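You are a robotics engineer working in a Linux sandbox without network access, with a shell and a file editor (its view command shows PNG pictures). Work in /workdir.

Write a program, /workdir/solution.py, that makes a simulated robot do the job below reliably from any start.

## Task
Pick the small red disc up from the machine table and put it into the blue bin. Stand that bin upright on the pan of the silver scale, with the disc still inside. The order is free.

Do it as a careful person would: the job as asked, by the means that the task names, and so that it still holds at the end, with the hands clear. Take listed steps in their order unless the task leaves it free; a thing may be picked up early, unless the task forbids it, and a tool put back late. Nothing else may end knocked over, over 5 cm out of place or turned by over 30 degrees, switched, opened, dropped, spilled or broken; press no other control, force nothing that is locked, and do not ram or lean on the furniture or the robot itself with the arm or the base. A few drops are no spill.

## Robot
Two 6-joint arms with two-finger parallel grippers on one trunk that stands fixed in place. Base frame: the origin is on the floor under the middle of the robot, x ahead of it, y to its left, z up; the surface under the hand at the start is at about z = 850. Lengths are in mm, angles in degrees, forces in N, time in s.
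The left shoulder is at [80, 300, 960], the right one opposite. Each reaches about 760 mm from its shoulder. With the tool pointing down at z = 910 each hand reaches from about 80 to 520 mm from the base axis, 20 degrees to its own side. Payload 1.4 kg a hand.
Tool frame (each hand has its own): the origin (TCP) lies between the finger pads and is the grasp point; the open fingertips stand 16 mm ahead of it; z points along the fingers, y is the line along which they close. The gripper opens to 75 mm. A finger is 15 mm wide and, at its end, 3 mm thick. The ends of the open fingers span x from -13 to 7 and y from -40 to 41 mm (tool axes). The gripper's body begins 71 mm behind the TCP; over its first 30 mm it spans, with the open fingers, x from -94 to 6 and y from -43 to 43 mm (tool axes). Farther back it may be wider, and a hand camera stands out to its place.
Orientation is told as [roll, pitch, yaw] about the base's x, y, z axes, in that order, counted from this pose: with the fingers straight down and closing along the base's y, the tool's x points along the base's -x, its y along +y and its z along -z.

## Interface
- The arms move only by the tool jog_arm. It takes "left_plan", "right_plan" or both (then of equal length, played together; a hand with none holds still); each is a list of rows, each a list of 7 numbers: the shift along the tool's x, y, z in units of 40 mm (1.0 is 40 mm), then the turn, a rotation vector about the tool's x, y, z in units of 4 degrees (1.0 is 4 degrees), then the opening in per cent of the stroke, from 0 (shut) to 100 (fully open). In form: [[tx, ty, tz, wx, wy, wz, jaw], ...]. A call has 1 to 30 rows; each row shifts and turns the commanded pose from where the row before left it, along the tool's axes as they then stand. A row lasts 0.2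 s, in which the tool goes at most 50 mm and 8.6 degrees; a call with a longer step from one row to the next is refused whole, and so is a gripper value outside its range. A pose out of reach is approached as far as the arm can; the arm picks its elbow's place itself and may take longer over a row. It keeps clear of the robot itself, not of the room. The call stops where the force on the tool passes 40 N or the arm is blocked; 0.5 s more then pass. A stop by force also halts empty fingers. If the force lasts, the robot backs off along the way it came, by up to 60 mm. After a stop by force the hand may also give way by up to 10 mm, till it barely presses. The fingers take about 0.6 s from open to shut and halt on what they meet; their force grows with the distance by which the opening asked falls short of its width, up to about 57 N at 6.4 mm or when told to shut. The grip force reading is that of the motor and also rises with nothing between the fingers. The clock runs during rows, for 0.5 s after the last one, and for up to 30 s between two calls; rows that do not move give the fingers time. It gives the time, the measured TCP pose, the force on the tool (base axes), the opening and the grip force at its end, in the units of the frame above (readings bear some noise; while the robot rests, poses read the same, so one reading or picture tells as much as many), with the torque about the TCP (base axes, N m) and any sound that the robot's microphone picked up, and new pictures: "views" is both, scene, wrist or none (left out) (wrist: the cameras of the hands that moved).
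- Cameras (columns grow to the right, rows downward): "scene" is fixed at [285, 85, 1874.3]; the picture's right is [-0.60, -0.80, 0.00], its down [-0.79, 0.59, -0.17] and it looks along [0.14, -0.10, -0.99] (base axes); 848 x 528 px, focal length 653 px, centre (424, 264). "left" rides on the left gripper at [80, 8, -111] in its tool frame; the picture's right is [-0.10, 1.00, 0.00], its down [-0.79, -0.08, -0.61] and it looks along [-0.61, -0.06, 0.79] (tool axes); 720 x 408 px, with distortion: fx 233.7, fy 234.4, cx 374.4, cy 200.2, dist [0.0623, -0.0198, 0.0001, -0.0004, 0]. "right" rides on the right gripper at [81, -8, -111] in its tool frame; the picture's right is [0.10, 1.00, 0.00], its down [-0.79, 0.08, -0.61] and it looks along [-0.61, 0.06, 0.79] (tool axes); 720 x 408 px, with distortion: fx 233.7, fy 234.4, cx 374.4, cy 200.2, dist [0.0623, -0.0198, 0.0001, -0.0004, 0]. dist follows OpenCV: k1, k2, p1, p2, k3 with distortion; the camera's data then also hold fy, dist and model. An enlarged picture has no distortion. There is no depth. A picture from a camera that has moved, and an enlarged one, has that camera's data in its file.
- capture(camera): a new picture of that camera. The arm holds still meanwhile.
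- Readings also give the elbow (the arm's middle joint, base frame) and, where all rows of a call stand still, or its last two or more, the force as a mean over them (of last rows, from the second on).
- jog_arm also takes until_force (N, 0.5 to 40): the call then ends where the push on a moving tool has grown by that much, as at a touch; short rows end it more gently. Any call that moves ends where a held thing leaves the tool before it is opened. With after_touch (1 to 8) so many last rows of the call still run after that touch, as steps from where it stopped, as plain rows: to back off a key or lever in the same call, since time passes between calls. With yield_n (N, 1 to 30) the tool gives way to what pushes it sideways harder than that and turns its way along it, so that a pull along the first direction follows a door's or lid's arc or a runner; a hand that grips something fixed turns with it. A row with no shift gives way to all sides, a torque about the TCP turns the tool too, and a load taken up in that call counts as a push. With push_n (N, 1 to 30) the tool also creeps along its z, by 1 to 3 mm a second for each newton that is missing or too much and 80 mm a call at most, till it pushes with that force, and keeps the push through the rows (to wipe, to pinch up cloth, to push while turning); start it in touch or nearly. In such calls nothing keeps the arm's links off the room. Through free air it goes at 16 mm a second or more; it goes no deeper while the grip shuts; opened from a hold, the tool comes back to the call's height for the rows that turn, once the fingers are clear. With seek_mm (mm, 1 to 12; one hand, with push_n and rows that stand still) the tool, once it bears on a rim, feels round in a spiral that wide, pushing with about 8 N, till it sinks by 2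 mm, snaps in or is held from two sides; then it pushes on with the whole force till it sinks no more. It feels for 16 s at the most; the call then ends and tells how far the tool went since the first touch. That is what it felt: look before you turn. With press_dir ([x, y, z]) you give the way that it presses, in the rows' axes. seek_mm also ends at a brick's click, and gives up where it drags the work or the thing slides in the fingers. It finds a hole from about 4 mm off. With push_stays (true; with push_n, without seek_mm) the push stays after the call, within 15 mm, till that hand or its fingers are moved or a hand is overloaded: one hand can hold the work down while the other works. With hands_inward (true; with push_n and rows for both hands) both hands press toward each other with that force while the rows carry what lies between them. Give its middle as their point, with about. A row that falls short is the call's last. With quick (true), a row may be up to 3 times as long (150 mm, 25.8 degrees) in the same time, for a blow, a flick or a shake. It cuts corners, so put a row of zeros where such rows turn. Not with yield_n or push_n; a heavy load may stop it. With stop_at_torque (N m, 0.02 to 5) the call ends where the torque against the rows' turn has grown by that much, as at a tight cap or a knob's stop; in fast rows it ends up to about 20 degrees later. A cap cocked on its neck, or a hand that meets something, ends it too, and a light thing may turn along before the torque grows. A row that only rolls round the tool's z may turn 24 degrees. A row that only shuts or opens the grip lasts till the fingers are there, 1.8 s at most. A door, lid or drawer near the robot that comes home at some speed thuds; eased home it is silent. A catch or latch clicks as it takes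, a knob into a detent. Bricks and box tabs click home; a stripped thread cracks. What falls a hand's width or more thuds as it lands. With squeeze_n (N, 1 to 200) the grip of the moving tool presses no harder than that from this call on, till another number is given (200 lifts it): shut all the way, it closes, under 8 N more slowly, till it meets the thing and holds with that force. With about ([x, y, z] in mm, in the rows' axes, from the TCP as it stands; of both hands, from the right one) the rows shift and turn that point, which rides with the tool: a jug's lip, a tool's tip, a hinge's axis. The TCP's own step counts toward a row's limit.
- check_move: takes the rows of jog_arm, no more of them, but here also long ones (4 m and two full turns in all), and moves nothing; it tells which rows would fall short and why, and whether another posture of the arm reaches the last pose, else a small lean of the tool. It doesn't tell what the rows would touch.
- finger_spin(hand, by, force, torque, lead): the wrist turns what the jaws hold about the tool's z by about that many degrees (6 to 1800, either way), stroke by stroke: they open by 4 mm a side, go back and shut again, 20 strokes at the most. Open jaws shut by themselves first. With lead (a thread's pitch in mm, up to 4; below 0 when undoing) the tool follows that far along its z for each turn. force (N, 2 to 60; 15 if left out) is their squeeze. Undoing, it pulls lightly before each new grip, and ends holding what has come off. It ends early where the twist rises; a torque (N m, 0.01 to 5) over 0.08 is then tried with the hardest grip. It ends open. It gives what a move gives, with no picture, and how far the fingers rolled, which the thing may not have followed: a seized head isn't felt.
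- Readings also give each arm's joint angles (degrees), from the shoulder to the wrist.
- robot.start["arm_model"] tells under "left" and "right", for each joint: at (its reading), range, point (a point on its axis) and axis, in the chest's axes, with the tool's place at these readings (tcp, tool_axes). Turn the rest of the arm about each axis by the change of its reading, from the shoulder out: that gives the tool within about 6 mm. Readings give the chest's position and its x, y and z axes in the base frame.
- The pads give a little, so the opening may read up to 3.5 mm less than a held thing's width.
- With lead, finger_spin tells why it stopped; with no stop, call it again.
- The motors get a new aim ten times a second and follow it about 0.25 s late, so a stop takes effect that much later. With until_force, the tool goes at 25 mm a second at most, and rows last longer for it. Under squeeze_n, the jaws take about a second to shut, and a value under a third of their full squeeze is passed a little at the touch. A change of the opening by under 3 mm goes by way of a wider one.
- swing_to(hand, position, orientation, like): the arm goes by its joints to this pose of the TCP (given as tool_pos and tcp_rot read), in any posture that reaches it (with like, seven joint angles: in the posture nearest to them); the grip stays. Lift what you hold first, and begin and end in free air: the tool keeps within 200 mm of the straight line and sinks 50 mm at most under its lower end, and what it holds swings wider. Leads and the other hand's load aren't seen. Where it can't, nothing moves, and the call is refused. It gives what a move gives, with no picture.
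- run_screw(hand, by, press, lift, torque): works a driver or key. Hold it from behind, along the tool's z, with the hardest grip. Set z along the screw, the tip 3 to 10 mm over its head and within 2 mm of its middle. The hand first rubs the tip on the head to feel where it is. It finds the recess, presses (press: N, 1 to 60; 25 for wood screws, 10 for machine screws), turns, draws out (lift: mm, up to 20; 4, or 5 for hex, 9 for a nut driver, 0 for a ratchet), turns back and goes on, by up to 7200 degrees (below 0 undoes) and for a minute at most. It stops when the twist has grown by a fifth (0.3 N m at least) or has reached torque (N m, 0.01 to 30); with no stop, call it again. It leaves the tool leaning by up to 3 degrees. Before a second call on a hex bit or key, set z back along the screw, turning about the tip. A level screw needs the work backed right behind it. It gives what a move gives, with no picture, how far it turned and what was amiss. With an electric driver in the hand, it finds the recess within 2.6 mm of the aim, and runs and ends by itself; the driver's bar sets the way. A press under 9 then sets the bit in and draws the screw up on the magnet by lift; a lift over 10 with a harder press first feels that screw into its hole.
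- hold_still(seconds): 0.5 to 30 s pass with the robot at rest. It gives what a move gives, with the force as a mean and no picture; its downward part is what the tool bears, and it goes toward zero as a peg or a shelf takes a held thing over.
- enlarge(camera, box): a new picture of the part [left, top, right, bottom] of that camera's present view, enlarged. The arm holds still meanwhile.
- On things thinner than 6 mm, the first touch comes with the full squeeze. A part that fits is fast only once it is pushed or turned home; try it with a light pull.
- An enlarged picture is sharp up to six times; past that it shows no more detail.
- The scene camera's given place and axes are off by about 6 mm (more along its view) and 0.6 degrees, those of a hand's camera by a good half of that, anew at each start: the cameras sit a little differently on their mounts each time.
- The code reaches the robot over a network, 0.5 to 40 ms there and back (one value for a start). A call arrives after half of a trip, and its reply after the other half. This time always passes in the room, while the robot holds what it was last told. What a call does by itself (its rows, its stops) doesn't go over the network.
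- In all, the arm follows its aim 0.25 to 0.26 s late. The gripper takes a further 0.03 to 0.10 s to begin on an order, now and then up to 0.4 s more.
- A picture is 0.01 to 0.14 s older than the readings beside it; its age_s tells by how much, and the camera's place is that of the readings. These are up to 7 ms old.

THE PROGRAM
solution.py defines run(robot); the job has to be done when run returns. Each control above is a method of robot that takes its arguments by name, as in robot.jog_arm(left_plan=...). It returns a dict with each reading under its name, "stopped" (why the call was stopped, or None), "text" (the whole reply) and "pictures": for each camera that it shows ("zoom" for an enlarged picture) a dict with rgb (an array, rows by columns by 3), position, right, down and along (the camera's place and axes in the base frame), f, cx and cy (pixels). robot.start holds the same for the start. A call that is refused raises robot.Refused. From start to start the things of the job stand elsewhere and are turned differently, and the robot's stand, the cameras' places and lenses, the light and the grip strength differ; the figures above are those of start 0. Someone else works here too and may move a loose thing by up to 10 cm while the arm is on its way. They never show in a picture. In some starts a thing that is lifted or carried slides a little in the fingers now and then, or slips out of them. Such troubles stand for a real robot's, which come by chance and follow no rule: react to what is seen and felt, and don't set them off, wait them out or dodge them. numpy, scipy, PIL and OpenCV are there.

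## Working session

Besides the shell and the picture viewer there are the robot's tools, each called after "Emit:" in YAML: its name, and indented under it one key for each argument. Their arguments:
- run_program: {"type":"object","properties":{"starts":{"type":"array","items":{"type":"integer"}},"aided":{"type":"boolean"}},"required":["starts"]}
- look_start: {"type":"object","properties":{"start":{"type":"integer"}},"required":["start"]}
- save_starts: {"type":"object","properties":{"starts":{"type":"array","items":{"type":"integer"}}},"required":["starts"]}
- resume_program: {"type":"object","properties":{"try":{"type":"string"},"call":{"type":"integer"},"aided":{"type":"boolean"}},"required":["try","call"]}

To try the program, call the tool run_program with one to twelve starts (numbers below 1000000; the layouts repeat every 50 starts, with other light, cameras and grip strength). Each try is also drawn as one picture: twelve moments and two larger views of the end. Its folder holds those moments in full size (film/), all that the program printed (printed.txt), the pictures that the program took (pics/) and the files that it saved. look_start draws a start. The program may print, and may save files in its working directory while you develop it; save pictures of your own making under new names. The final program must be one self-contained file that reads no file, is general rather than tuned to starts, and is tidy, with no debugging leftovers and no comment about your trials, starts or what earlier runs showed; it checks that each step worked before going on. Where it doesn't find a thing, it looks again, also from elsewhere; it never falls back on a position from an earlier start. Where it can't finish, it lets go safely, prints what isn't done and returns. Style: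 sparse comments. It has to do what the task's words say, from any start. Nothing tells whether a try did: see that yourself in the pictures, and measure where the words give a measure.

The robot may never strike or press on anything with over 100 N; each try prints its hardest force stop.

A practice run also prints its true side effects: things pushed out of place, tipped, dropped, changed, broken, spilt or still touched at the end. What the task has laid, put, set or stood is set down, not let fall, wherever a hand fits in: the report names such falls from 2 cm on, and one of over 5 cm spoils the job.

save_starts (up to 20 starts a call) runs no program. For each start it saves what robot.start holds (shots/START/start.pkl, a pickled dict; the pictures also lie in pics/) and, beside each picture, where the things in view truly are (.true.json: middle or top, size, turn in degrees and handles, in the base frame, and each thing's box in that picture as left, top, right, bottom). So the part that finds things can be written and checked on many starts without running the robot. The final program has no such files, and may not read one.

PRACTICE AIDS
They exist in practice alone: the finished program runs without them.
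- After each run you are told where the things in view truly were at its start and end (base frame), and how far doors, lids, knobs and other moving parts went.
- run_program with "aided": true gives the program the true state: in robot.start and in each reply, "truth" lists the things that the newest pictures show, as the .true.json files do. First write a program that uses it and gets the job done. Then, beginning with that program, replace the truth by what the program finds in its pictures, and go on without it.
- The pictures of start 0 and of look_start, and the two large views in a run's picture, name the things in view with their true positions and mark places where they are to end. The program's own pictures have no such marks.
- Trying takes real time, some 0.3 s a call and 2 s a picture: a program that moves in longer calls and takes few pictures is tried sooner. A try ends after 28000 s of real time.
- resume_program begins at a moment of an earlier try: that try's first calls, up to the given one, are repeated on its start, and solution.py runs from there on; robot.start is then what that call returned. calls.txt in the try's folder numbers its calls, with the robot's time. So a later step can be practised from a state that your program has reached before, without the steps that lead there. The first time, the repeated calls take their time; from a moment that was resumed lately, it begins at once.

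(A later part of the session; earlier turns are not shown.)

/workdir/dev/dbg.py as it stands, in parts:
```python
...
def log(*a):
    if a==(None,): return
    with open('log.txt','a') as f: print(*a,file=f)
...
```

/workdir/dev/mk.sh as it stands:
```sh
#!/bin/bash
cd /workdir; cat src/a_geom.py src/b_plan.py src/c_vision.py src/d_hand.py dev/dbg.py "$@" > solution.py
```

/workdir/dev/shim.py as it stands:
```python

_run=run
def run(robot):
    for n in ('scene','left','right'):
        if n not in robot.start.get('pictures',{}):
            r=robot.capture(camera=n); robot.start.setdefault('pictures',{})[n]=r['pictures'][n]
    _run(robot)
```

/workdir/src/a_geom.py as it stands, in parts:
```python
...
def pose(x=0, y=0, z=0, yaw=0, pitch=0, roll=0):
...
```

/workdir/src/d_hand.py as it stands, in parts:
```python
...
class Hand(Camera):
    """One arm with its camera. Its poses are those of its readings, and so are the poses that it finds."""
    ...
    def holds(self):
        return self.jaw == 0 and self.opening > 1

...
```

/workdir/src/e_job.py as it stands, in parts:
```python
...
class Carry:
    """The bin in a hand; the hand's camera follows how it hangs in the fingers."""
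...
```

View /tmp/o.png

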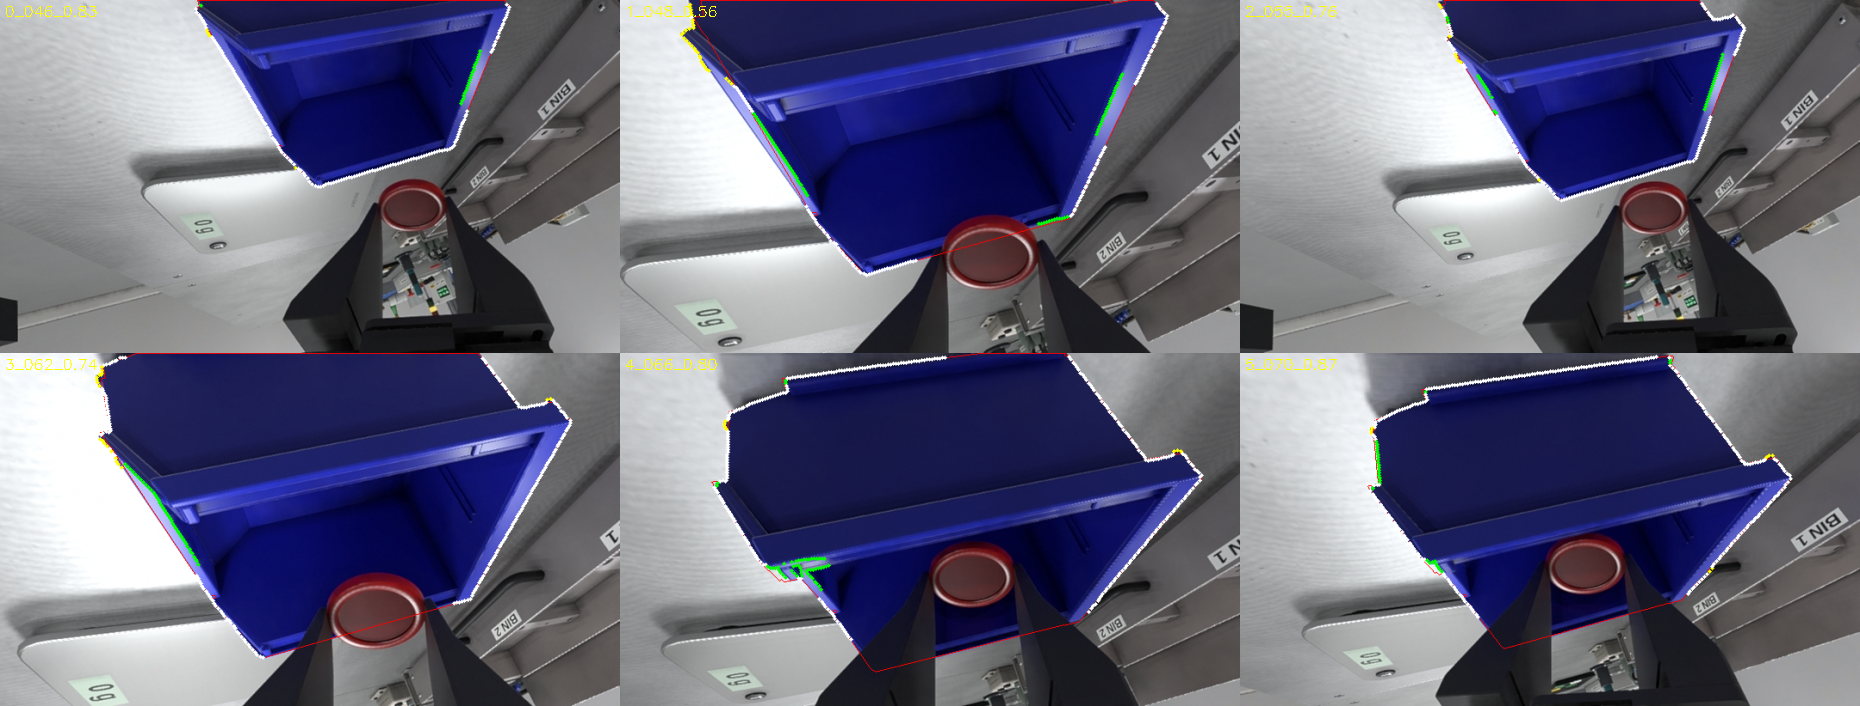

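```bash
cd /workdir; ls runs | sed 's/_.*//' | uniq -c | tr '\n' ' '; echo; cat runs/01[3-9]*/printed.txt runs/02*/printed.txt | sed 's/left\|right/X/g' | cut -c1-90 | sort | uniq -c | sort -rn; grep -l "holds nothing\|slipped" runs/*/printed.txt
```

```text
      1 003       2 004       1 005       1 006       1 007       2 008       8 009       2 010       6 011       8 012       1 015       1 016      12 017      12 018       8 019      12 020       1 021      12 022      12 023      12 024 
     80 Done: the bin stands on the pan of the scale with the disc inside.
     24 Looking again: the disc is no longer where it was.
     23 Looking again: the bin is no longer where it was.
      5 Looking again: forced.
      2 Looking again: the X hand can't bring the disc into the bin.
      1 Traceback (most recent call last):
      1 Not done, as the disc is nowhere to be seen. When last seen: the disc is not in the bin; t
      1 Not done, as the bin is nowhere to be seen. When last seen: the disc is not in the bin; th
      1 Looking again: the hand does not get down into the bin.
      1 KeyError: 'scene'
      1   File "solution.py", line 748, in __init__
      1   File "solution.py", line 1347, in run
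      1   File "solution.py", line 1263, in __init__
      1   File "<frozen runpy>", line 88, in _run_code
      1   File "<frozen runpy>", line 203, in _run_module_as_main
      1     self.scene = Camera(robot, "scene")
      1     self.picture = robot.start["pictures"][name]
      1     job = Job(robot)
      1                  ~~~~~~^^^^^^^^^^^^^^^^
      1                    ~~~~~~~~~~~~~~~~~~~~~~~^^^^^^
runs/011_start0/printed.txt
runs/011_start6/printed.txt
runs/012_start7/printed.txt
```

```bash
cd /workdir; for r in 011_start0 011_start6 012_start7; do echo $r; cat runs/$r/printed.txt | cut -c1-150; done; python dev/brief.py 017 018 020 022 023 | grep -o " H[0-9]*/[0-9]*" | sort -t/ -k2 -n | tr '\n' ' '; grep -h -i "slip\|thud\|sound\|heard" runs/01[2-9]*/log.txt runs/02*/log.txt | grep -o "\[('.*" | cut -c1-200 | sort | uniq -c | sort -rn | head
```

```text
011_start0
disc left; Looking again: the left hand was stopped: stopped in row 12 (left hand): the held thing left the tool; the commanded pose is now the measur
disc right; Looking again: the bin is no longer where it was.
bin left; disc left; bin right; Looking again: the bin has slipped.
bin right; done; off 11.1
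011_start6
disc right; Looking again: the disc is no longer where it was.
disc right; Looking again: the disc is no longer where it was.
disc right; bin right; Looking again: the bin is no longer where it was.
bin right; Looking again: the bin has slipped.
bin right; done; off 8.3
012_start7
disc left; bin right; Looking again: the right hand holds nothing.
bin right; Looking again: the bin has slipped.
Traceback (most recent call last):
  File "solution.py", line 1193, in run
    Job(robot).run()
    ~~~~~~~~~~~~~~^^
  File "solution.py", line 1172, in run
    self.survey()
    ~~~~~~~~~~~^^
  File "solution.py", line 1161, in survey
    self.park()
    ~~~~~~~~~^^
  File "solution.py", line 1158, in park
    hand.park(self.level())
    ~~~~~~~~~^^^^^^^^^^^^^^
  File "solution.py", line 924, in park
    self.travel(self.rest, level)
    ~~~~~~~~~~~^^^^^^^^^^^^^^^^^^
  File "solution.py", line 920, in travel
    self.move(self.over(self.command, level), self.over(goal, level), speed=speed, lean=True)
    ~~~~~~~~~^^^^^^^^^^^^^^^^^^^^^^^^^^^^^^^^^^^^^^^^^^^^^^^^^^^^^^^^^^^^^^^^^^^^^^^^^^^^^^^^
  File "solution.py", line 873, in move
    self.follow(self.route(list(stations), speed, lean))
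    ~~~~~~~~~~~^^^^^^^^^^^^^^^^^^^^^^^^^^^^^^^^^^^^^^^^^
  File "solution.py", line 853, in follow
    raise Retry(f"the {self.name} hand was stopped: {reply['stopped'] or 'it fell short'}")
<run_path>.Retry: the right hand was stopped: it fell short
 H10/4  H12/4  H14/4  H7/4  H8/5  H10/6  H10/8  H13/8  H13/8  H4/8  H15/9  H28/12  H18/13  H21/13  H22/13  H32/16 
```

```bash
cd /workdir; cat dev/force.py; python dev/brief.py 019
```

```text
# ---- forced troubles (development only)
def _which(robot):
    d={x['name']:x for x in robot.start['truth']}
    return tuple(int(round(v)) for v in d['red disc']['centre'][:2])
_counts={}
def _n(k):
    _counts[k]=_counts.get(k,0)+1; return _counts[k]
def f_lookouts():
    o=Camera.search_bin
    def search_bin(self,*a):
        if self.name=='scene' and _n('sb')<=6: log('FORCED no bin'); return None
        return o(self,*a)
    Camera.search_bin=search_bin
def f_lookdisc():
    o=Camera.search_disc
    def search_disc(self,*a):
        if self.name=='scene' and _n('sd')<=6: log('FORCED no disc'); return None
        return o(self,*a)
    Camera.search_disc=search_disc
def f_lookscale():
    global find_scale
    o=find_scale
    def find_scale(view,last=None):
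        if view.origin[2]>1500 and _n('fs')<=5: log('FORCED no scale'); return None
        return o(view,last)
def f_putback():
    global put_disc_in
    o=put_disc_in
    def put_disc_in(hand,layout,release,level):
        if _n('pd')<=3:
            hand.travel(hand.expect(layout.bin)@release,level); hand.adrift=True
            raise Retry('forced')
        return o(hand,layout,release,level)
def f_back():
    o=Carry.watch
    def watch(self):
        if _n('w')==4: raise Retry('forced')
        return o(self)
    Carry.watch=watch
def f_onscale():
    global put_disc_in
    o=put_disc_in
    def put_disc_in(hand,layout,release,level):
        if _n('pd')==1:
            spot=hand.expect(shifted(layout.scale,[-10,20,0]))
            T=leaned(hand.name,shifted(tips_at(0,0,15,heading(hand.name,spot),np.array(20.)),spot[:3,3]))
            hand.travel(T,level); hand.move(T); hand.grip(PICK_OPENING)
            raise Retry('forced')
        return o(hand,layout,release,level)
def f_binfirst():
    global plan_next
    o=plan_next
    def plan_next(hands,layout):
        if _n('pn')==1:
            pans,c=pan_places(layout.scale)
            return 'bin',plan_room_for_disc(hands,layout,pans,c)
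        return o(hands,layout)
def f_giveup():
    o=Camera.search_disc
    Camera.search_disc=lambda self,*a: None
def f_dropbin():
    o=Carry.watch
    def watch(self):
        if _n('w')==3:
            self.hand.jaw=30; self.hand.follow([self.hand.command]*4); self.hand.jaw=0; self.hand.follow([self.hand.command]*4)
        return o(self)
    Carry.watch=watch
_run2=run
def run(robot):
    k=_which(robot)
    for key,f in FORCED.items():
        if abs(key[0]-k[0])<3 and abs(key[1]-k[1])<3:
            log('FORCING',f.__name__); f()
    _run2(robot)
FORCED={(476,312):f_lookouts,(544,337):f_lookdisc,(479,247):f_putback,(457,220):f_back,(546,21):f_onscale,(482,199):f_binfirst,(582,45):f_giveup,(630,131):f_lookscale}
019_start28 | disc left 0.4 o15/3 m(-0 1 z-0) o11/4 bin left 0.3 o9/2 H13/8 H8/6 bin right 0.0 o16/4 | off 8 bin>=0.68 disc>=0.70 search>=0.92 F13 lens2
019_start29 | disc left 0.4 o10/3 R:the disc moved(bin 0 disc 48) disc left 0.4 o5/3 m(1 1 z0) o9/3 bin right 0.0 o15/4 | off 3 bin>=0.67 disc>=0.99 search>=0.88 F13 lens2
019_start30 | disc left 0.4 o7/2 R:the disc moved(bin 0 disc 84) disc left 1.2 o7/2 m(-1 -1 z0) R:with disc forced R:with disc forced R:with disc forced R:the left hand can't bring the disc into the  SWING disc left 1.5 o6/2 m(1 0 z-0) o14/4 bin right 0.2 o15/4 | off 6 bin>=0.18 disc>=0.93 search>=0.94 F15 lens1
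019_start31 | disc right 5.2 o13/1 m(-3 -2 z-0) m(-3 2 z-0) o13/1 bin right 0.6 o14/2 R:forced(bin 5 disc 4) bin right 1.4 o13/2 | off 5 bin>=0.69 disc>=0.99 search>=0.90 F15 lens1
019_start34 | disc left 2.8 o6/2 m(2 1 z-1) R:forced(bin 4 disc 315) disc right 0.4 o7/2 m(1 1 z-0) o13/3 bin right 0.2 o18/2 | off 5 bin>=0.63 disc>=0.97 search>=0.97 F10 lens2
019_start36 | disc left 3.0 o37/5 R:the disc moved(bin 0 disc 0) disc left 4.2 o33/7 R:the disc moved(bin 91 disc 36) disc left 8.3 o13/4 m(-2 -0 z-1) o15/5 R:with disc the bin moved o13/5 bin right 0.4 o7/3 | off 2 bin>=0.71 disc>=0.94 search>=0.73 F15 lens1
019_start37 | bin right 5.4 R:the bin moved(bin 66 disc 0) disc left 0.4 o10/1 m(1 1 z0) o12/2 bin right 0.5 o10/3 | off 4 bin>=0.39 disc>=0.99 search>=0.80 F15 lens2
019_start38 |  | off 4 bin>=0.00 disc>=0.00 search>=0.69 F8 lens0
```

```bash
cd /workdir; cat > dev/drop.py <<'EOF'

# ---- forced drops (development only)
_run3=run
def run(robot):
    d={x['name']:x for x in robot.start['truth']}
    rng=np.random.default_rng(int(abs(d['red disc']['centre'][0]*7+d['red disc']['centre'][1]))+SEED)
    state={'disc':rng.random()<0.5,'bin':True}
    state['bin']=not state['disc'] or rng.random()<0.3
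    follow=Hand.follow
    def drop(self,path,k):
        follow(self,path[:k]); log('FORCED DROP at',self.pose[:3,3])
        self.jaw=self.opening+12; follow(self,[self.command]*2); self.jaw=0
        follow(self,[self.command]*3+path[k:])
    def patched(self,path):
        if self.holds() and self.opening>30 and state['disc'] and len(path)>=8:
            state['disc']=False; return drop(self,path,int(rng.integers(2,len(path))))
        if self.holds() and self.opening<20 and state['bin'] and len(path)>=5 and state.get('near'):
            state['bin']=False; return drop(self,path,int(rng.integers(2,len(path))))
        return follow(self,path)
    Hand.follow=patched
    to=Carry.to
    pan=np.array(d['parts scale pan']['top'][:2]); limit=rng.uniform(40,170)
    def to2(self,place):
        state['near']=np.linalg.norm(place[:2,3]-pan)<limit
        return to(self,place)
    Carry.to=to2
    _run3(robot)
SEED=0
EOF
dev/mk.sh src/e_job.py dev/shim.py dev/drop.py; python -c "import solution"
```

```text
(no output)
```

Emit:
run_program:
  starts: [78,79,80,81,82,83,84,85,86,87,88,89]
  aided: true

```text
start 78: the program ran to its end; ended at 102 s after 74 calls; force stops 0; side effects: disc red was dropped, not set down; red disc was let fall 11 cm into its place; picture: runs/025_start78/film.png
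truly, at the start (base frame, mm): red disc middle [476.0, 312.0, 852.0], turned 166.0 degrees; blue bin middle [403.0, 183.0, 889.0], turned -129.0 degrees; parts scale pan top [508.0, -42.0, 868.0], turned -90.0 degrees; black disc middle [450.0, 438.0, 852.0], turned -90.0 degrees; parts scale tare button middle [404.0, -97.0, 869.0], slid to -0.0 (shut 0.0, open 2.0); parts scale middle [490.0, -42.0, 859.0], turned -90.0 degrees; masking tape strip middle [850.0, 224.0, 915.0], turned -90.0 degrees; top machine drawer middle [429.0, -695.0, 692.0], slid to 0.0 (shut 0.0, open 360.0)
truly, at the end (base frame, mm): red disc middle [498.0, -45.0, 873.0], turned -106.0 degrees; blue bin middle [508.0, -37.0, 907.0], turned -90.0 degrees; parts scale pan top [508.0, -42.0, 868.0], turned -90.0 degrees; black disc middle [450.0, 438.0, 852.0], turned -90.0 degrees; parts scale tare button middle [404.0, -97.0, 869.0], slid to -0.0 (shut 0.0, open 2.0); top machine drawer middle [429.0, -695.0, 692.0], slid to 0.0 (shut 0.0, open 360.0)
truly, parts that move: parts scale tare button slides from 0 (shut) to 2 (open) mm: -0 at the start, -0 to -0 on the way, -0 at the end; top machine drawer slides from 0 (shut) to 360 (open) mm: 0 at the start, 0 to 0 on the way, 0 at the end; first cupboard door turns from 0 (shut) to 110 (open) degrees: 0 at the start, 0 to 0 on the way, 0 at the end; bin drawer slides from 0 (shut) to 170 (open) mm: 0 at the start, 0 to 0 on the way, 0 at the end
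Looking again: the left hand holds nothing.
Done: the bin stands on the pan of the scale with the disc inside.

start 79: the program ran to its end; ended at 108 s after 81 calls; force stops 0; side effects: none; picture: runs/025_start79/film.png
truly, at the start (base frame, mm): red disc middle [544.0, 337.0, 852.0], turned 111.0 degrees; blue bin middle [450.0, 4.0, 889.0], turned -87.0 degrees; parts scale pan top [515.0, -160.0, 868.0], turned -90.0 degrees; parts scale tare button middle [411.0, -215.0, 869.0], slid to -0.0 (shut 0.0, open 2.0); parts scale middle [497.0, -160.0, 859.0], turned -90.0 degrees; black disc middle [457.0, 320.0, 852.0], turned -90.0 degrees; top machine drawer middle [479.0, -695.0, 692.0], slid to 0.0 (shut 0.0, open 360.0)
truly, at the end (base frame, mm): red disc middle [508.0, -179.0, 873.0], turned 24.0 degrees; blue bin middle [517.0, -161.0, 907.0], turned -89.0 degrees; parts scale pan top [515.0, -160.0, 868.0], turned -90.0 degrees; black disc middle [457.0, 320.0, 852.0], turned -90.0 degrees; parts scale tare button middle [411.0, -215.0, 869.0], slid to -0.0 (shut 0.0, open 2.0); parts scale middle [497.0, -160.0, 859.0], turned -90.0 degrees
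truly, parts that move: parts scale tare button slides from 0 (shut) to 2 (open) mm: -0 at the start, -0 to -0 on the way, -0 at the end; top machine drawer slides from 0 (shut) to 360 (open) mm: 0 at the start, 0 to 0 on the way, 0 at the end; first cupboard door turns from 0 (shut) to 110 (open) degrees: 0 at the start, 0 to 0 on the way, 0 at the end; second cupboard door turns from 0 (shut) to 110 (open) degrees: 0 at the start, 0 to 0 on the way, 0 at the end
Done: the bin stands on the pan of the scale with the disc inside.

start 80: the program ran to its end; ended at 98 s after 73 calls; force stops 0; side effects: disc red was dropped, not set down; red disc was let fall 9 cm into its place; picture: runs/025_start80/film.png
truly, at the start (base frame, mm): red disc middle [479.0, 247.0, 852.0], turned 42.0 degrees; blue bin middle [418.0, 78.0, 889.0], turned -168.0 degrees; parts scale pan top [558.0, -119.0, 868.0], turned -90.0 degrees; black disc middle [500.0, 361.0, 852.0], turned -90.0 degrees; parts scale tare button middle [454.0, -174.0, 869.0], slid to -0.0 (shut 0.0, open 2.0); parts scale middle [540.0, -119.0, 859.0], turned -90.0 degrees; first cupboard door middle [359.0, 231.0, 470.0], turned to 0.0 degrees (shut 0.0, open 110.0); second cupboard door middle [359.0, -141.0, 470.0], turned to 0.0 degrees (shut 0.0, open 110.0)
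truly, at the end (base frame, mm): red disc middle [564.0, -106.0, 873.0], turned 104.0 degrees; blue bin middle [562.0, -119.0, 907.0], turned -180.0 degrees; parts scale pan top [558.0, -119.0, 868.0], turned -90.0 degrees; black disc middle [500.0, 361.0, 852.0], turned -90.0 degrees; parts scale tare button middle [454.0, -174.0, 869.0], slid to -0.0 (shut 0.0, open 2.0); parts scale middle [540.0, -119.0, 859.0], turned -90.0 degrees
truly, parts that move: parts scale tare button slides from 0 (shut) to 2 (open) mm: -0 at the start, -0 to -0 on the way, -0 at the end; first cupboard door turns from 0 (shut) to 110 (open) degrees: 0 at the start, 0 to 0 on the way, 0 at the end; second cupboard door turns from 0 (shut) to 110 (open) degrees: 0 at the start, 0 to 0 on the way, 0 at the end; bin drawer slides from 0 (shut) to 170 (open) mm: 0 at the start, 0 to 0 on the way, 0 at the end
Looking again: the left hand holds nothing.
Done: the bin stands on the pan of the scale with the disc inside.

start 81: the program ran to its end; ended at 181 s after 123 calls; force stops 0; side effects: disc red was dropped, not set down; red disc was let fall 11 cm into its place; picture: runs/025_start81/film.png
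truly, at the start (base frame, mm): red disc middle [457.0, 220.0, 852.0], turned -105.0 degrees; blue bin middle [506.0, 3.0, 889.0], turned 51.0 degrees; parts scale pan top [608.0, -191.0, 868.0], turned -90.0 degrees; parts scale tare button middle [504.0, -246.0, 869.0], slid to -0.0 (shut 0.0, open 2.0); black disc middle [550.0, 289.0, 852.0], turned -90.0 degrees; parts scale middle [590.0, -191.0, 859.0], turned -90.0 degrees; second cupboard door middle [409.0, -241.0, 470.0], turned to 0.0 degrees (shut 0.0, open 110.0)
truly, at the end (base frame, mm): red disc middle [570.0, -173.0, 873.0], turned 88.0 degrees; blue bin middle [605.0, -195.0, 907.0], turned 90.0 degrees; parts scale pan top [608.0, -191.0, 868.0], turned -90.0 degrees; parts scale tare button middle [504.0, -246.0, 869.0], slid to -0.0 (shut 0.0, open 2.0); black disc middle [550.0, 289.0, 852.0], turned -90.0 degrees; parts scale middle [590.0, -191.0, 859.0], turned -90.0 degrees
truly, parts that move: parts scale tare button slides from 0 (shut) to 2 (open) mm: -0 at the start, -0 to -0 on the way, -0 at the end; second cupboard door turns from 0 (shut) to 110 (open) degrees: 0 at the start, 0 to 0 on the way, 0 at the end; bin drawer slides from 0 (shut) to 170 (open) mm: 0 at the start, 0 to 0 on the way, 0 at the end; first cupboard door turns from 0 (shut) to 110 (open) degrees: 0 at the start, 0 to 0 on the way, 0 at the end
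Looking again: the bin is no longer where it was.
Looking again: the left hand holds nothing.
Done: the bin stands on the pan of the scale with the disc inside.

start 82: the program ran to its end; ended at 129 s after 84 calls; force stops 0; side effects: disc red was dropped, not set down; red disc was let fall 11 cm into its place; picture: runs/025_start82/film.png
truly, at the start (base frame, mm): red disc middle [489.0, 8.0, 852.0], turned -111.0 degrees; blue bin middle [536.0, -112.0, 889.0], turned 17.0 degrees; parts scale pan top [558.0, -297.0, 868.0], turned -90.0 degrees; parts scale middle [540.0, -297.0, 859.0], turned -90.0 degrees; black disc middle [500.0, 183.0, 852.0], turned -90.0 degrees; first cupboard door middle [359.0, 231.0, 470.0], turned to 0.0 degrees (shut 0.0, open 110.0); second cupboard door middle [359.0, -141.0, 470.0], turned to 0.0 degrees (shut 0.0, open 110.0)
truly, at the end (base frame, mm): red disc middle [546.0, -271.0, 873.0], turned -143.0 degrees; blue bin middle [558.0, -297.0, 907.0], turned 1.0 degrees; parts scale pan top [558.0, -297.0, 868.0], turned -90.0 degrees; parts scale tare button middle [454.0, -352.0, 869.0], slid to -0.0 (shut 0.0, open 2.0); parts scale middle [540.0, -297.0, 859.0], turned -90.0 degrees; black disc middle [500.0, 183.0, 852.0], turned -90.0 degrees
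truly, parts that move: first cupboard door turns from 0 (shut) to 110 (open) degrees: 0 at the start, 0 to 0 on the way, 0 at the end; second cupboard door turns from 0 (shut) to 110 (open) degrees: 0 at the start, 0 to 0 on the way, 0 at the end; parts scale tare button slides from 0 (shut) to 2 (open) mm: -0 at the start, -0 to -0 on the way, -0 at the end; bin drawer slides from 0 (shut) to 170 (open) mm: 0 at the start, 0 to 0 on the way, 0 at the end
Looking again: the disc is no longer where it was.
Looking again: the right hand holds nothing.
Done: the bin stands on the pan of the scale with the disc inside.

start 83: the program ran to its end; ended at 253 s after 178 calls; force stops 0; side effects: none; picture: runs/025_start83/film.png
truly, at the start (base frame, mm): red disc middle [538.0, 195.0, 852.0], turned 164.0 degrees; blue bin middle [563.0, 12.0, 889.0], turned 103.0 degrees; parts scale pan top [672.0, -160.0, 868.0], turned -90.0 degrees; parts scale tare button middle [568.0, -215.0, 869.0], slid to -0.0 (shut 0.0, open 2.0); black disc middle [614.0, 320.0, 852.0], turned -90.0 degrees; parts scale middle [654.0, -160.0, 859.0], turned -90.0 degrees; first cupboard door middle [359.0, 281.0, 470.0], turned to 0.0 degrees (shut 0.0, open 110.0); top machine drawer middle [479.0, -695.0, 692.0], slid to 0.0 (shut 0.0, open 360.0)
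truly, at the end (base frame, mm): red disc middle [682.0, -160.0, 873.0], turned 113.0 degrees; blue bin middle [673.0, -157.0, 907.0], turned 107.0 degrees; parts scale pan top [672.0, -160.0, 868.0], turned -90.0 degrees; parts scale tare button middle [568.0, -215.0, 869.0], slid to -0.0 (shut 0.0, open 2.0); black disc middle [614.0, 320.0, 852.0], turned -90.0 degrees
truly, parts that move: parts scale tare button slides from 0 (shut) to 2 (open) mm: -0 at the start, -0 to -0 on the way, -0 at the end; first cupboard door turns from 0 (shut) to 110 (open) degrees: 0 at the start, 0 to 0 on the way, 0 at the end; top machine drawer slides from 0 (shut) to 360 (open) mm: 0 at the start, 0 to 0 on the way, 0 at the end; bin drawer slides from 0 (shut) to 170 (open) mm: 0 at the start, 0 to 0 on the way, 0 at the end
Looking again: the disc is no longer where it was.
Looking again: the bin is no longer where it was.
Done: the bin stands on the pan of the scale with the disc inside.

start 84: the program ran to its end; ended at 169 s after 116 calls; force stops 0; side effects: none; picture: runs/025_start84/film.png
truly, at the start (base frame, mm): red disc middle [546.0, 21.0, 852.0], turned -74.0 degrees; blue bin middle [404.0, -86.0, 889.0], turned -136.0 degrees; parts scale pan top [508.0, -309.0, 868.0], turned -90.0 degrees; parts scale tare button middle [404.0, -364.0, 869.0], slid to -0.0 (shut 0.0, open 2.0); black disc middle [450.0, 171.0, 852.0], turned -90.0 degrees; parts scale middle [490.0, -309.0, 859.0], turned -90.0 degrees; first cupboard door middle [309.0, 231.0, 470.0], turned to 0.0 degrees (shut 0.0, open 110.0); second cupboard door middle [309.0, -141.0, 470.0], turned to 0.0 degrees (shut 0.0, open 110.0)
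truly, at the end (base frame, mm): red disc middle [520.0, -304.0, 873.0], turned -157.0 degrees; blue bin middle [509.0, -311.0, 907.0], turned 179.0 degrees; parts scale pan top [508.0, -309.0, 868.0], turned -90.0 degrees; parts scale tare button middle [404.0, -364.0, 869.0], slid to -0.0 (shut 0.0, open 2.0); parts scale middle [490.0, -309.0, 859.0], turned -90.0 degrees; black disc middle [450.0, 171.0, 852.0], turned -90.0 degrees
truly, parts that move: parts scale tare button slides from 0 (shut) to 2 (open) mm: -0 at the start, -0 to -0 on the way, -0 at the end; first cupboard door turns from 0 (shut) to 110 (open) degrees: 0 at the start, 0 to 0 on the way, 0 at the end; second cupboard door turns from 0 (shut) to 110 (open) degrees: 0 at the start, 0 to 0 on the way, 0 at the end; bin drawer slides from 0 (shut) to 170 (open) mm: 0 at the start, 0 to 0 on the way, 0 at the end; top machine drawer slides from 0 (shut) to 360 (open) mm: 0 at the start, 0 to 0 on the way, 0 at the end
Looking again: the left hand holds nothing.
Looking again: the bin is no longer where it was.
Done: the bin stands on the pan of the scale with the disc inside.

start 85: the program ran to its end; ended at 122 s after 93 calls; force stops 0; side effects: none; picture: runs/025_start85/film.png
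truly, at the start (base frame, mm): red disc middle [546.0, 200.0, 852.0], turned 153.0 degrees; blue bin middle [543.0, 31.0, 889.0], turned 93.0 degrees; parts scale pan top [662.0, -210.0, 868.0], turned -90.0 degrees; parts scale tare button middle [558.0, -265.0, 869.0], slid to -0.0 (shut 0.0, open 2.0); black disc middle [604.0, 270.0, 852.0], turned -90.0 degrees; parts scale middle [644.0, -210.0, 859.0], turned -90.0 degrees; first cupboard door middle [309.0, 231.0, 470.0], turned to 0.0 degrees (shut 0.0, open 110.0)
truly, at the end (base frame, mm): red disc middle [673.0, -224.0, 873.0], turned 64.0 degrees; blue bin middle [659.0, -210.0, 907.0], turned 76.0 degrees; parts scale pan top [662.0, -210.0, 868.0], turned -90.0 degrees; parts scale tare button middle [558.0, -265.0, 869.0], slid to -0.0 (shut 0.0, open 2.0); black disc middle [604.0, 270.0, 852.0], turned -90.0 degrees
truly, parts that move: parts scale tare button slides from 0 (shut) to 2 (open) mm: -0 at the start, -0 to -0 on the way, -0 at the end; first cupboard door turns from 0 (shut) to 110 (open) degrees: 0 at the start, 0 to 0 on the way, 0 at the end; bin drawer slides from 0 (shut) to 170 (open) mm: 0 at the start, 0 to 0 on the way, -0 at the end
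Done: the bin stands on the pan of the scale with the disc inside.

start 86: the program ran to its end; ended at 198 s after 163 calls; force stops 0; side effects: none; picture: runs/025_start86/film.png
truly, at the start (base frame, mm): red disc middle [630.0, 131.0, 852.0], turned 40.0 degrees; blue bin middle [494.0, 44.0, 889.0], turned 138.0 degrees; parts scale pan top [608.0, -177.0, 868.0], turned -90.0 degrees; parts scale tare button middle [504.0, -232.0, 869.0], slid to -0.0 (shut 0.0, open 2.0); black disc middle [550.0, 303.0, 852.0], turned -90.0 degrees; parts scale middle [590.0, -177.0, 859.0], turned -90.0 degrees; top machine drawer middle [529.0, -545.0, 692.0], slid to 0.0 (shut 0.0, open 360.0); first cupboard door middle [409.0, 431.0, 470.0], turned to 0.0 degrees (shut 0.0, open 110.0)
truly, at the end (base frame, mm): red disc middle [606.0, -154.0, 873.0], turned -11.0 degrees; blue bin middle [612.0, -176.0, 907.0], turned 90.0 degrees; parts scale pan top [608.0, -177.0, 868.0], turned -90.0 degrees; parts scale tare button middle [504.0, -232.0, 869.0], slid to -0.0 (shut 0.0, open 2.0); black disc middle [550.0, 303.0, 852.0], turned -90.0 degrees; top machine drawer middle [529.0, -545.0, 692.0], slid to 0.0 (shut 0.0, open 360.0); parts scale middle [590.0, -177.0, 859.0], turned -90.0 degrees
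truly, parts that move: parts scale tare button slides from 0 (shut) to 2 (open) mm: -0 at the start, -0 to -0 on the way, -0 at the end; top machine drawer slides from 0 (shut) to 360 (open) mm: 0 at the start, 0 to 0 on the way, 0 at the end; first cupboard door turns from 0 (shut) to 110 (open) degrees: 0 at the start, 0 to 0 on the way, 0 at the end; bin drawer slides from 0 (shut) to 170 (open) mm: 0 at the start, 0 to 0 on the way, 0 at the end; second cupboard door turns from 0 (shut) to 110 (open) degrees: 0 at the start, 0 to 0 on the way, 0 at the end
Looking again: the left hand was stopped: it fell short.
Done: the bin stands on the pan of the scale with the disc inside.

start 87: the program ran to its end; ended at 153 s after 110 calls; force stops 0; side effects: none; picture: runs/025_start87/film.png
truly, at the start (base frame, mm): red disc middle [482.0, 199.0, 852.0], turned -22.0 degrees; blue bin middle [496.0, -37.0, 889.0], turned -18.0 degrees; parts scale pan top [446.0, -260.0, 868.0], turned -90.0 degrees; parts scale tare button middle [342.0, -315.0, 869.0], slid to -0.0 (shut 0.0, open 2.0); black disc middle [388.0, 220.0, 852.0], turned -90.0 degrees; parts scale middle [428.0, -260.0, 859.0], turned -90.0 degrees; second cupboard door middle [359.0, -191.0, 470.0], turned to 0.0 degrees (shut 0.0, open 110.0); first cupboard door middle [359.0, 181.0, 470.0], turned to 0.0 degrees (shut 0.0, open 110.0)
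truly, at the end (base frame, mm): red disc middle [454.0, -268.0, 873.0], turned -69.0 degrees; blue bin middle [448.0, -260.0, 907.0], turned 1.0 degrees; parts scale pan top [446.0, -260.0, 868.0], turned -90.0 degrees; parts scale tare button middle [342.0, -315.0, 869.0], slid to -0.0 (shut 0.0, open 2.0); parts scale middle [428.0, -260.0, 859.0], turned -90.0 degrees; black disc middle [388.0, 220.0, 852.0], turned -90.0 degrees
truly, parts that move: parts scale tare button slides from 0 (shut) to 2 (open) mm: -0 at the start, -0 to -0 on the way, -0 at the end; second cupboard door turns from 0 (shut) to 110 (open) degrees: 0 at the start, 0 to 0 on the way, 0 at the end; first cupboard door turns from 0 (shut) to 110 (open) degrees: 0 at the start, 0 to 0 on the way, 0 at the end; bin drawer slides from 0 (shut) to 170 (open) mm: 0 at the start, 0 to 0 on the way, 0 at the end
Looking again: the left hand holds nothing.
Done: the bin stands on the pan of the scale with the disc inside.

start 88: the program ran to its end; ended at 175 s after 132 calls; force stops 0; side effects: none; picture: runs/025_start88/film.png
truly, at the start (base frame, mm): red disc middle [582.0, 45.0, 852.0], turned 96.0 degrees; blue bin middle [560.0, -166.0, 889.0], turned 76.0 degrees; parts scale pan top [558.0, -401.0, 868.0], turned -90.0 degrees; parts scale tare button middle [454.0, -456.0, 869.0], slid to -0.0 (shut 0.0, open 2.0); parts scale middle [540.0, -401.0, 859.0], turned -90.0 degrees; black disc middle [500.0, 79.0, 852.0], turned -90.0 degrees; first cupboard door middle [359.0, 231.0, 470.0], turned to 0.0 degrees (shut 0.0, open 110.0); second cupboard door middle [359.0, -141.0, 470.0], turned to 0.0 degrees (shut 0.0, open 110.0)
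truly, at the end (base frame, mm): red disc middle [568.0, -404.0, 873.0], turned 61.0 degrees; blue bin middle [561.0, -399.0, 907.0], turned 15.0 degrees; parts scale pan top [558.0, -401.0, 868.0], turned -90.0 degrees; parts scale tare button middle [454.0, -456.0, 869.0], slid to -0.0 (shut 0.0, open 2.0); parts scale middle [540.0, -401.0, 859.0], turned -90.0 degrees; black disc middle [500.0, 79.0, 852.0], turned -90.0 degrees
truly, parts that move: parts scale tare button slides from 0 (shut) to 2 (open) mm: -0 at the start, -0 to -0 on the way, -0 at the end; first cupboard door turns from 0 (shut) to 110 (open) degrees: 0 at the start, 0 to 0 on the way, 0 at the end; second cupboard door turns from 0 (shut) to 110 (open) degrees: 0 at the start, 0 to 0 on the way, 0 at the end; bin drawer slides from 0 (shut) to 170 (open) mm: 0 at the start, 0 to 0 on the way, 0 at the end; top machine drawer slides from 0 (shut) to 360 (open) mm: 0 at the start, 0 to 0 on the way, 0 at the end; suction pen button slides from 0 (shut) to 3 (open) mm: -0 at the start, -0 to -0 on the way, -0 at the end
Looking again: the bin is no longer where it was.
Looking again: the right hand can't bring the disc into the bin.
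Done: the bin stands on the pan of the scale with the disc inside.

start 89: the program ran to its end; ended at 114 s after 86 calls; force stops 0; side effects: none; picture: runs/025_start89/film.png
truly, at the start (base frame, mm): red disc middle [416.0, -102.0, 852.0], turned -110.0 degrees; blue bin middle [515.0, -122.0, 889.0], turned 176.0 degrees; parts scale pan top [508.0, -416.0, 868.0], turned -90.0 degrees; parts scale tare button middle [404.0, -471.0, 869.0], slid to -0.0 (shut 0.0, open 2.0); parts scale middle [490.0, -416.0, 859.0], turned -90.0 degrees; black disc middle [450.0, 64.0, 852.0], turned -90.0 degrees; second cupboard door middle [309.0, -191.0, 470.0], turned to 0.0 degrees (shut 0.0, open 110.0); first cupboard door middle [309.0, 181.0, 470.0], turned to 0.0 degrees (shut 0.0, open 110.0)
truly, at the end (base frame, mm): red disc middle [510.0, -392.0, 873.0], turned -103.0 degrees; blue bin middle [507.0, -412.0, 907.0], turned -180.0 degrees; parts scale pan top [508.0, -416.0, 868.0], turned -90.0 degrees; parts scale tare button middle [404.0, -471.0, 869.0], slid to -0.0 (shut 0.0, open 2.0); parts scale middle [490.0, -416.0, 859.0], turned -90.0 degrees; black disc middle [450.0, 64.0, 852.0], turned -90.0 degrees
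truly, parts that move: parts scale tare button slides from 0 (shut) to 2 (open) mm: -0 at the start, -0 to -0 on the way, -0 at the end; second cupboard door turns from 0 (shut) to 110 (open) degrees: 0 at the start, 0 to 0 on the way, 0 at the end; first cupboard door turns from 0 (shut) to 110 (open) degrees: 0 at the start, 0 to 0 on the way, 0 at the end; bin drawer slides from 0 (shut) to 170 (open) mm: 0 at the start, 0 to 0 on the way, 0 at the end; top machine drawer slides from 0 (shut) to 360 (open) mm: 0 at the start, 0 to 0 on the way, 0 at the end
Done: the bin stands on the pan of the scale with the disc inside.
```

```bash
cd /workdir; python dev/brief.py 025; grep "FORCED" runs/025*/log.txt; grep -n "fell short" -B12 -A8 runs/025_start86/log.txt | cut -c1-250
```

```text
025_start78 | disc left 0.4 o15/3 m(2 -1 z-0) R:the left hand holds nothing(bin 0 disc 138) bin left 0.3 o12/4 H21/13 H8/7 H21/3 | off 4 bin>=0.51 disc>=0.99 search>=0.97 F11 lens3
025_start79 | disc left 0.4 o20/3 m(-3 -0 z0) o13/2 bin right 0.0 o21/3 H20/1 | off 2 bin>=0.64 disc>=0.98 search>=0.93 F13 lens6
025_start80 | disc left 0.4 o8/3 m(-1 0 z-1) R:the left hand holds nothing(bin 0 disc 167) bin right 0.2 o13/4 | off 5 bin>=0.46 disc>=0.99 search>=0.96 F12 lens5
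025_start81 | bin left 1.2 o60/8 R:the bin moved(bin 93 disc 0) bin left 2.4 o11/5 H12/7 disc left 0.4 o9/4 m(0 1 z2) R:the left hand holds nothing(bin 0 disc 186) bin right 0.2 o12/1 H33/18 H26/7 | off 4 bin>=0.43 disc>=0.92 search>=0.95 F15 lens3
025_start82 | disc right 4.2 o8/1 R:the disc moved(bin 0 disc 95) disc right 0.4 o4/0 m(-1 -1 z-1) R:the right hand holds nothing(bin 0 disc 155) bin right 1.2 o4/1 H21/2 | off 1 bin>=0.46 disc>=0.98 search>=0.84 F13 lens3
025_start83 | bin left 2.8 o12/3 disc left 2.2 o8/5 R:the disc moved(bin 0 disc 100) bin right 5.1 o11/2 disc left 3.0 o13/3 m(-0 0 z-1) o5/4 OOR R:with disc the bin moved o4/4 SWING bin right 1.7 o11/2 H15/2 | off 3 bin>=0.33 disc>=0.97 search>=0.91 F15 lens6
025_start84 | disc left 3.6 o18/3 m(2 0 z-0) R:the left hand holds nothing(bin 0 disc 90) bin right -1.1 o32/3 R:the bin moved(bin 0 disc 0) bin right -0.8 o27/4 disc right 0.4 o26/3 m(1 1 z0) o20/3 | off 2 bin>=0.65 disc>=0.99 search>=0.93 F13 lens6
025_start85 | disc left 3.5 o12/3 m(0 1 z-1) o12/3 bin right 0.7 o9/2 H24/1 | off 2 bin>=0.69 disc>=0.97 search>=0.94 F14 lens3
025_start86 | disc left 3.2 o14/3 m(5 0 z-0) OOR m(4 2 z-0) OOR R:the left hand was stopped: it fell short SWING disc left 4.8 o16/4 m(15 -0 z5) m(-8 4 z-0) m(-6 -0 z-0) m(-2 -0 z-0) o15/5 bin right 0.4 o10/3 H25/5 | off 6 bin>=0.58 disc>=0.98 search>=0.73 F16 lens4
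025_start87 | disc left 0.4 o13/1 m(-0 -1 z-0) R:the left hand holds nothing(bin 90 disc 3) disc right 7.2 o12/4 m(-2 1 z0) o14/4 bin right 0.1 o12/4 H21/1 | off 1 bin>=0.76 disc>=0.99 search>=0.96 F16 lens6
025_start88 | disc right 4.8 o10/1 m(-2 -2 z-1) o80/11 R:with disc the bin moved R:the right hand can't bring the disc into the(bin 76 disc 25) bin right 1.7 o12/2 H20/6 disc right 3.1 o9/2 m(-3 1 z-1) m(2 0 z-1) o15/2 | off 2 bin>=0.72 disc>=0.98 search>=0.98 F15 lens3
025_start89 | disc right 2.0 o3/2 m(3 3 z-1) o8/5 bin right 0.5 o6/5 H32/5 | off 4 bin>=0.71 disc>=0.99 search>=0.89 F14 lens3
runs/025_start78/log.txt:FORCED DROP at [399.8 196.6 976.6]
runs/025_start78/log.txt:FORCED DROP at [469.8  42.2 945.9]
runs/025_start79/log.txt:FORCED DROP at [ 480.7 -145.0  941.2]
runs/025_start80/log.txt:FORCED DROP at [432.2 101.1 970.2]
runs/025_start81/log.txt:FORCED DROP at [504.9  93.5 977.4]
runs/025_start81/log.txt:FORCED DROP at [ 556.5 -143.5  960.5]
runs/025_start82/log.txt:FORCED DROP at [513.9 -94.9 977.3]
runs/025_start82/log.txt:FORCED DROP at [ 539.1 -197.6  943.9]
runs/025_start83/log.txt:FORCED DROP at [588.0 -35.4 938.0]
runs/025_start84/log.txt:FORCED DROP at [472.1 -42.6 978.8]
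runs/025_start85/log.txt:FORCED DROP at [ 587.8 -156.6  953.5]
runs/025_start86/log.txt:FORCED DROP at [550.8 -85.7 941.9]
runs/025_start87/log.txt:FORCED DROP at [475.0 198.9 948.2]
runs/025_start87/log.txt:FORCED DROP at [ 380.8 -192.3  939.9]
runs/025_start88/log.txt:FORCED DROP at [ 499.6 -309.7  933.8]
runs/025_start89/log.txt:FORCED DROP at [ 485.4 -351.5  945.6]
41-   left t 41.0 2 cmd [643.7 135.1 877.0 -28.9  32.0  -2.0] err [-8.5  1.2 -7.4  0.5 -1.2 -0.3] m-5 F [-1.3, -0.5, 1.9] op 67.8 0.1  
42-   left t 41.9 2 cmd [647.1 134.5 881.6 -28.9  32.0  -2.0] err [-4.1 -0.2  2.3  0.0  1.6  0.5] m-10 F [-3.9, 0.7, 0.7] op 67.8 0.1  [('left hand out of reach, approached as far as the arm can', 'row 2 (row 2: the arm is stretched; short by 5.0 mm 
43-   left t 42.9 2 cmd [645.7 135.1 877.8 -28.9  33.6  -1.5] err [ -9.4   1.4 -12.5   0.4  -2.5  -0.7] m-0 F [9.3, -2.2, 0.2] op 67.8 0.0  
44-   left t 43.8 2 cmd [647.6 134.5 883.2 -28.9  33.6  -1.5] err [-6.1  0.2  2.0  0.0 -0.3  0.0] m-4 F [-4.3, 0.9, 0.8] op 67.8 0.2  
45-   left t 45.1 4 cmd [647.6 134.5 866.2 -28.9  33.6  -1.5] err [-2.0 -0.3  7.4 -0.2  0.8  0.3] m1 F [-6.7, 0.6, -0.6] op 67.8 0.0  
46-   left t 46.0 2 cmd [647.6 134.5 861.2 -28.9  33.6  -1.5] err [-8.5  1.6  1.2  0.1 -1.1 -0.3] m2 F [-13.2, 3.4, -1.0] op 67.8 0.1  
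47-   left t 47.0 2 cmd [647.6 134.5 856.2 -28.9  33.6  -1.5] err [-9.5  2.1  4.9  0.1 -1.0 -0.2] m3 F [-14.7, 2.8, -1.4] op 67.8 0.0  
48-   left t 47.9 2 cmd [647.6 134.5 851.2 -28.9  33.6  -1.5] err [-6.7  0.6  8.9 -0.1 -0.1 -0.0] m5 F [2.7, -1.2, 2.0] op 67.8 0.0  
49-   left t 48.8 2 cmd [647.6 134.5 846.2 -28.9  33.6  -1.5] err [-6.8  1.4 12.7  0.0 -0.2 -0.2] m6 F [-5.2, 0.9, 3.1] op 67.8 0.0  
50-disc left [640.0 133.9 841.0] [ 0.1  3.6 -0.0] 0.99 65
51-   MISS [3.5 1.7] z -0.5 tilt 35
52-   left t 50.4 5 cmd [643.8 134.3 896.2 -28.9  32.0  -2.0] err [-12.6   3.4 -30.8   0.6  -2.2  -0.8] m-11 F [7.9, -1.7, -1.8] op 67.8 0.0  [('left hand out of reach, approached as far as the arm can', "row 4 (row 4: the arm can't take that pose fr
53:RETRY the left hand was stopped: it fell short
54-   left t 54.8 19 cmd [ 270.0  440.0 1000.0   20.0   10.0    0.0] err [  0.9   0.4 -10.6   0.3  -0.1  -1.1] m33 F [-0.8, -1.8, -3.8] op 67.8 0.1  
55-   SWING [ 0.3  0.7 -2.9  0.0 -0.1 -0.1]
56-scale [('0.53', array([ 608.9, -182.1,   -0.0])), ('0.53', array([ 609.2, -182.3,    0.0]))]
57-search scene [498.6  39.2 854.6] [ 0.8 -1.4] ['138 0.78', '-42 0.61', '138 0.78', '-42 0.61', '48 0.54', '-132 0.41'] 342
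58-   upright 0.74
59-disc scene [634.7 125.8 841.9] [0.5 1.0 0.0] 0.99 111
60-SURVEY bin [497.7  39.1 850.0] 137.7 0.0 disc [632.5 124.0 850.0] [array([554.6, 294.0])] off pan 247.6
61-STEP disc left 4.8 [627.4 128.3 866.8 -40.0  40.0   0.0]
```

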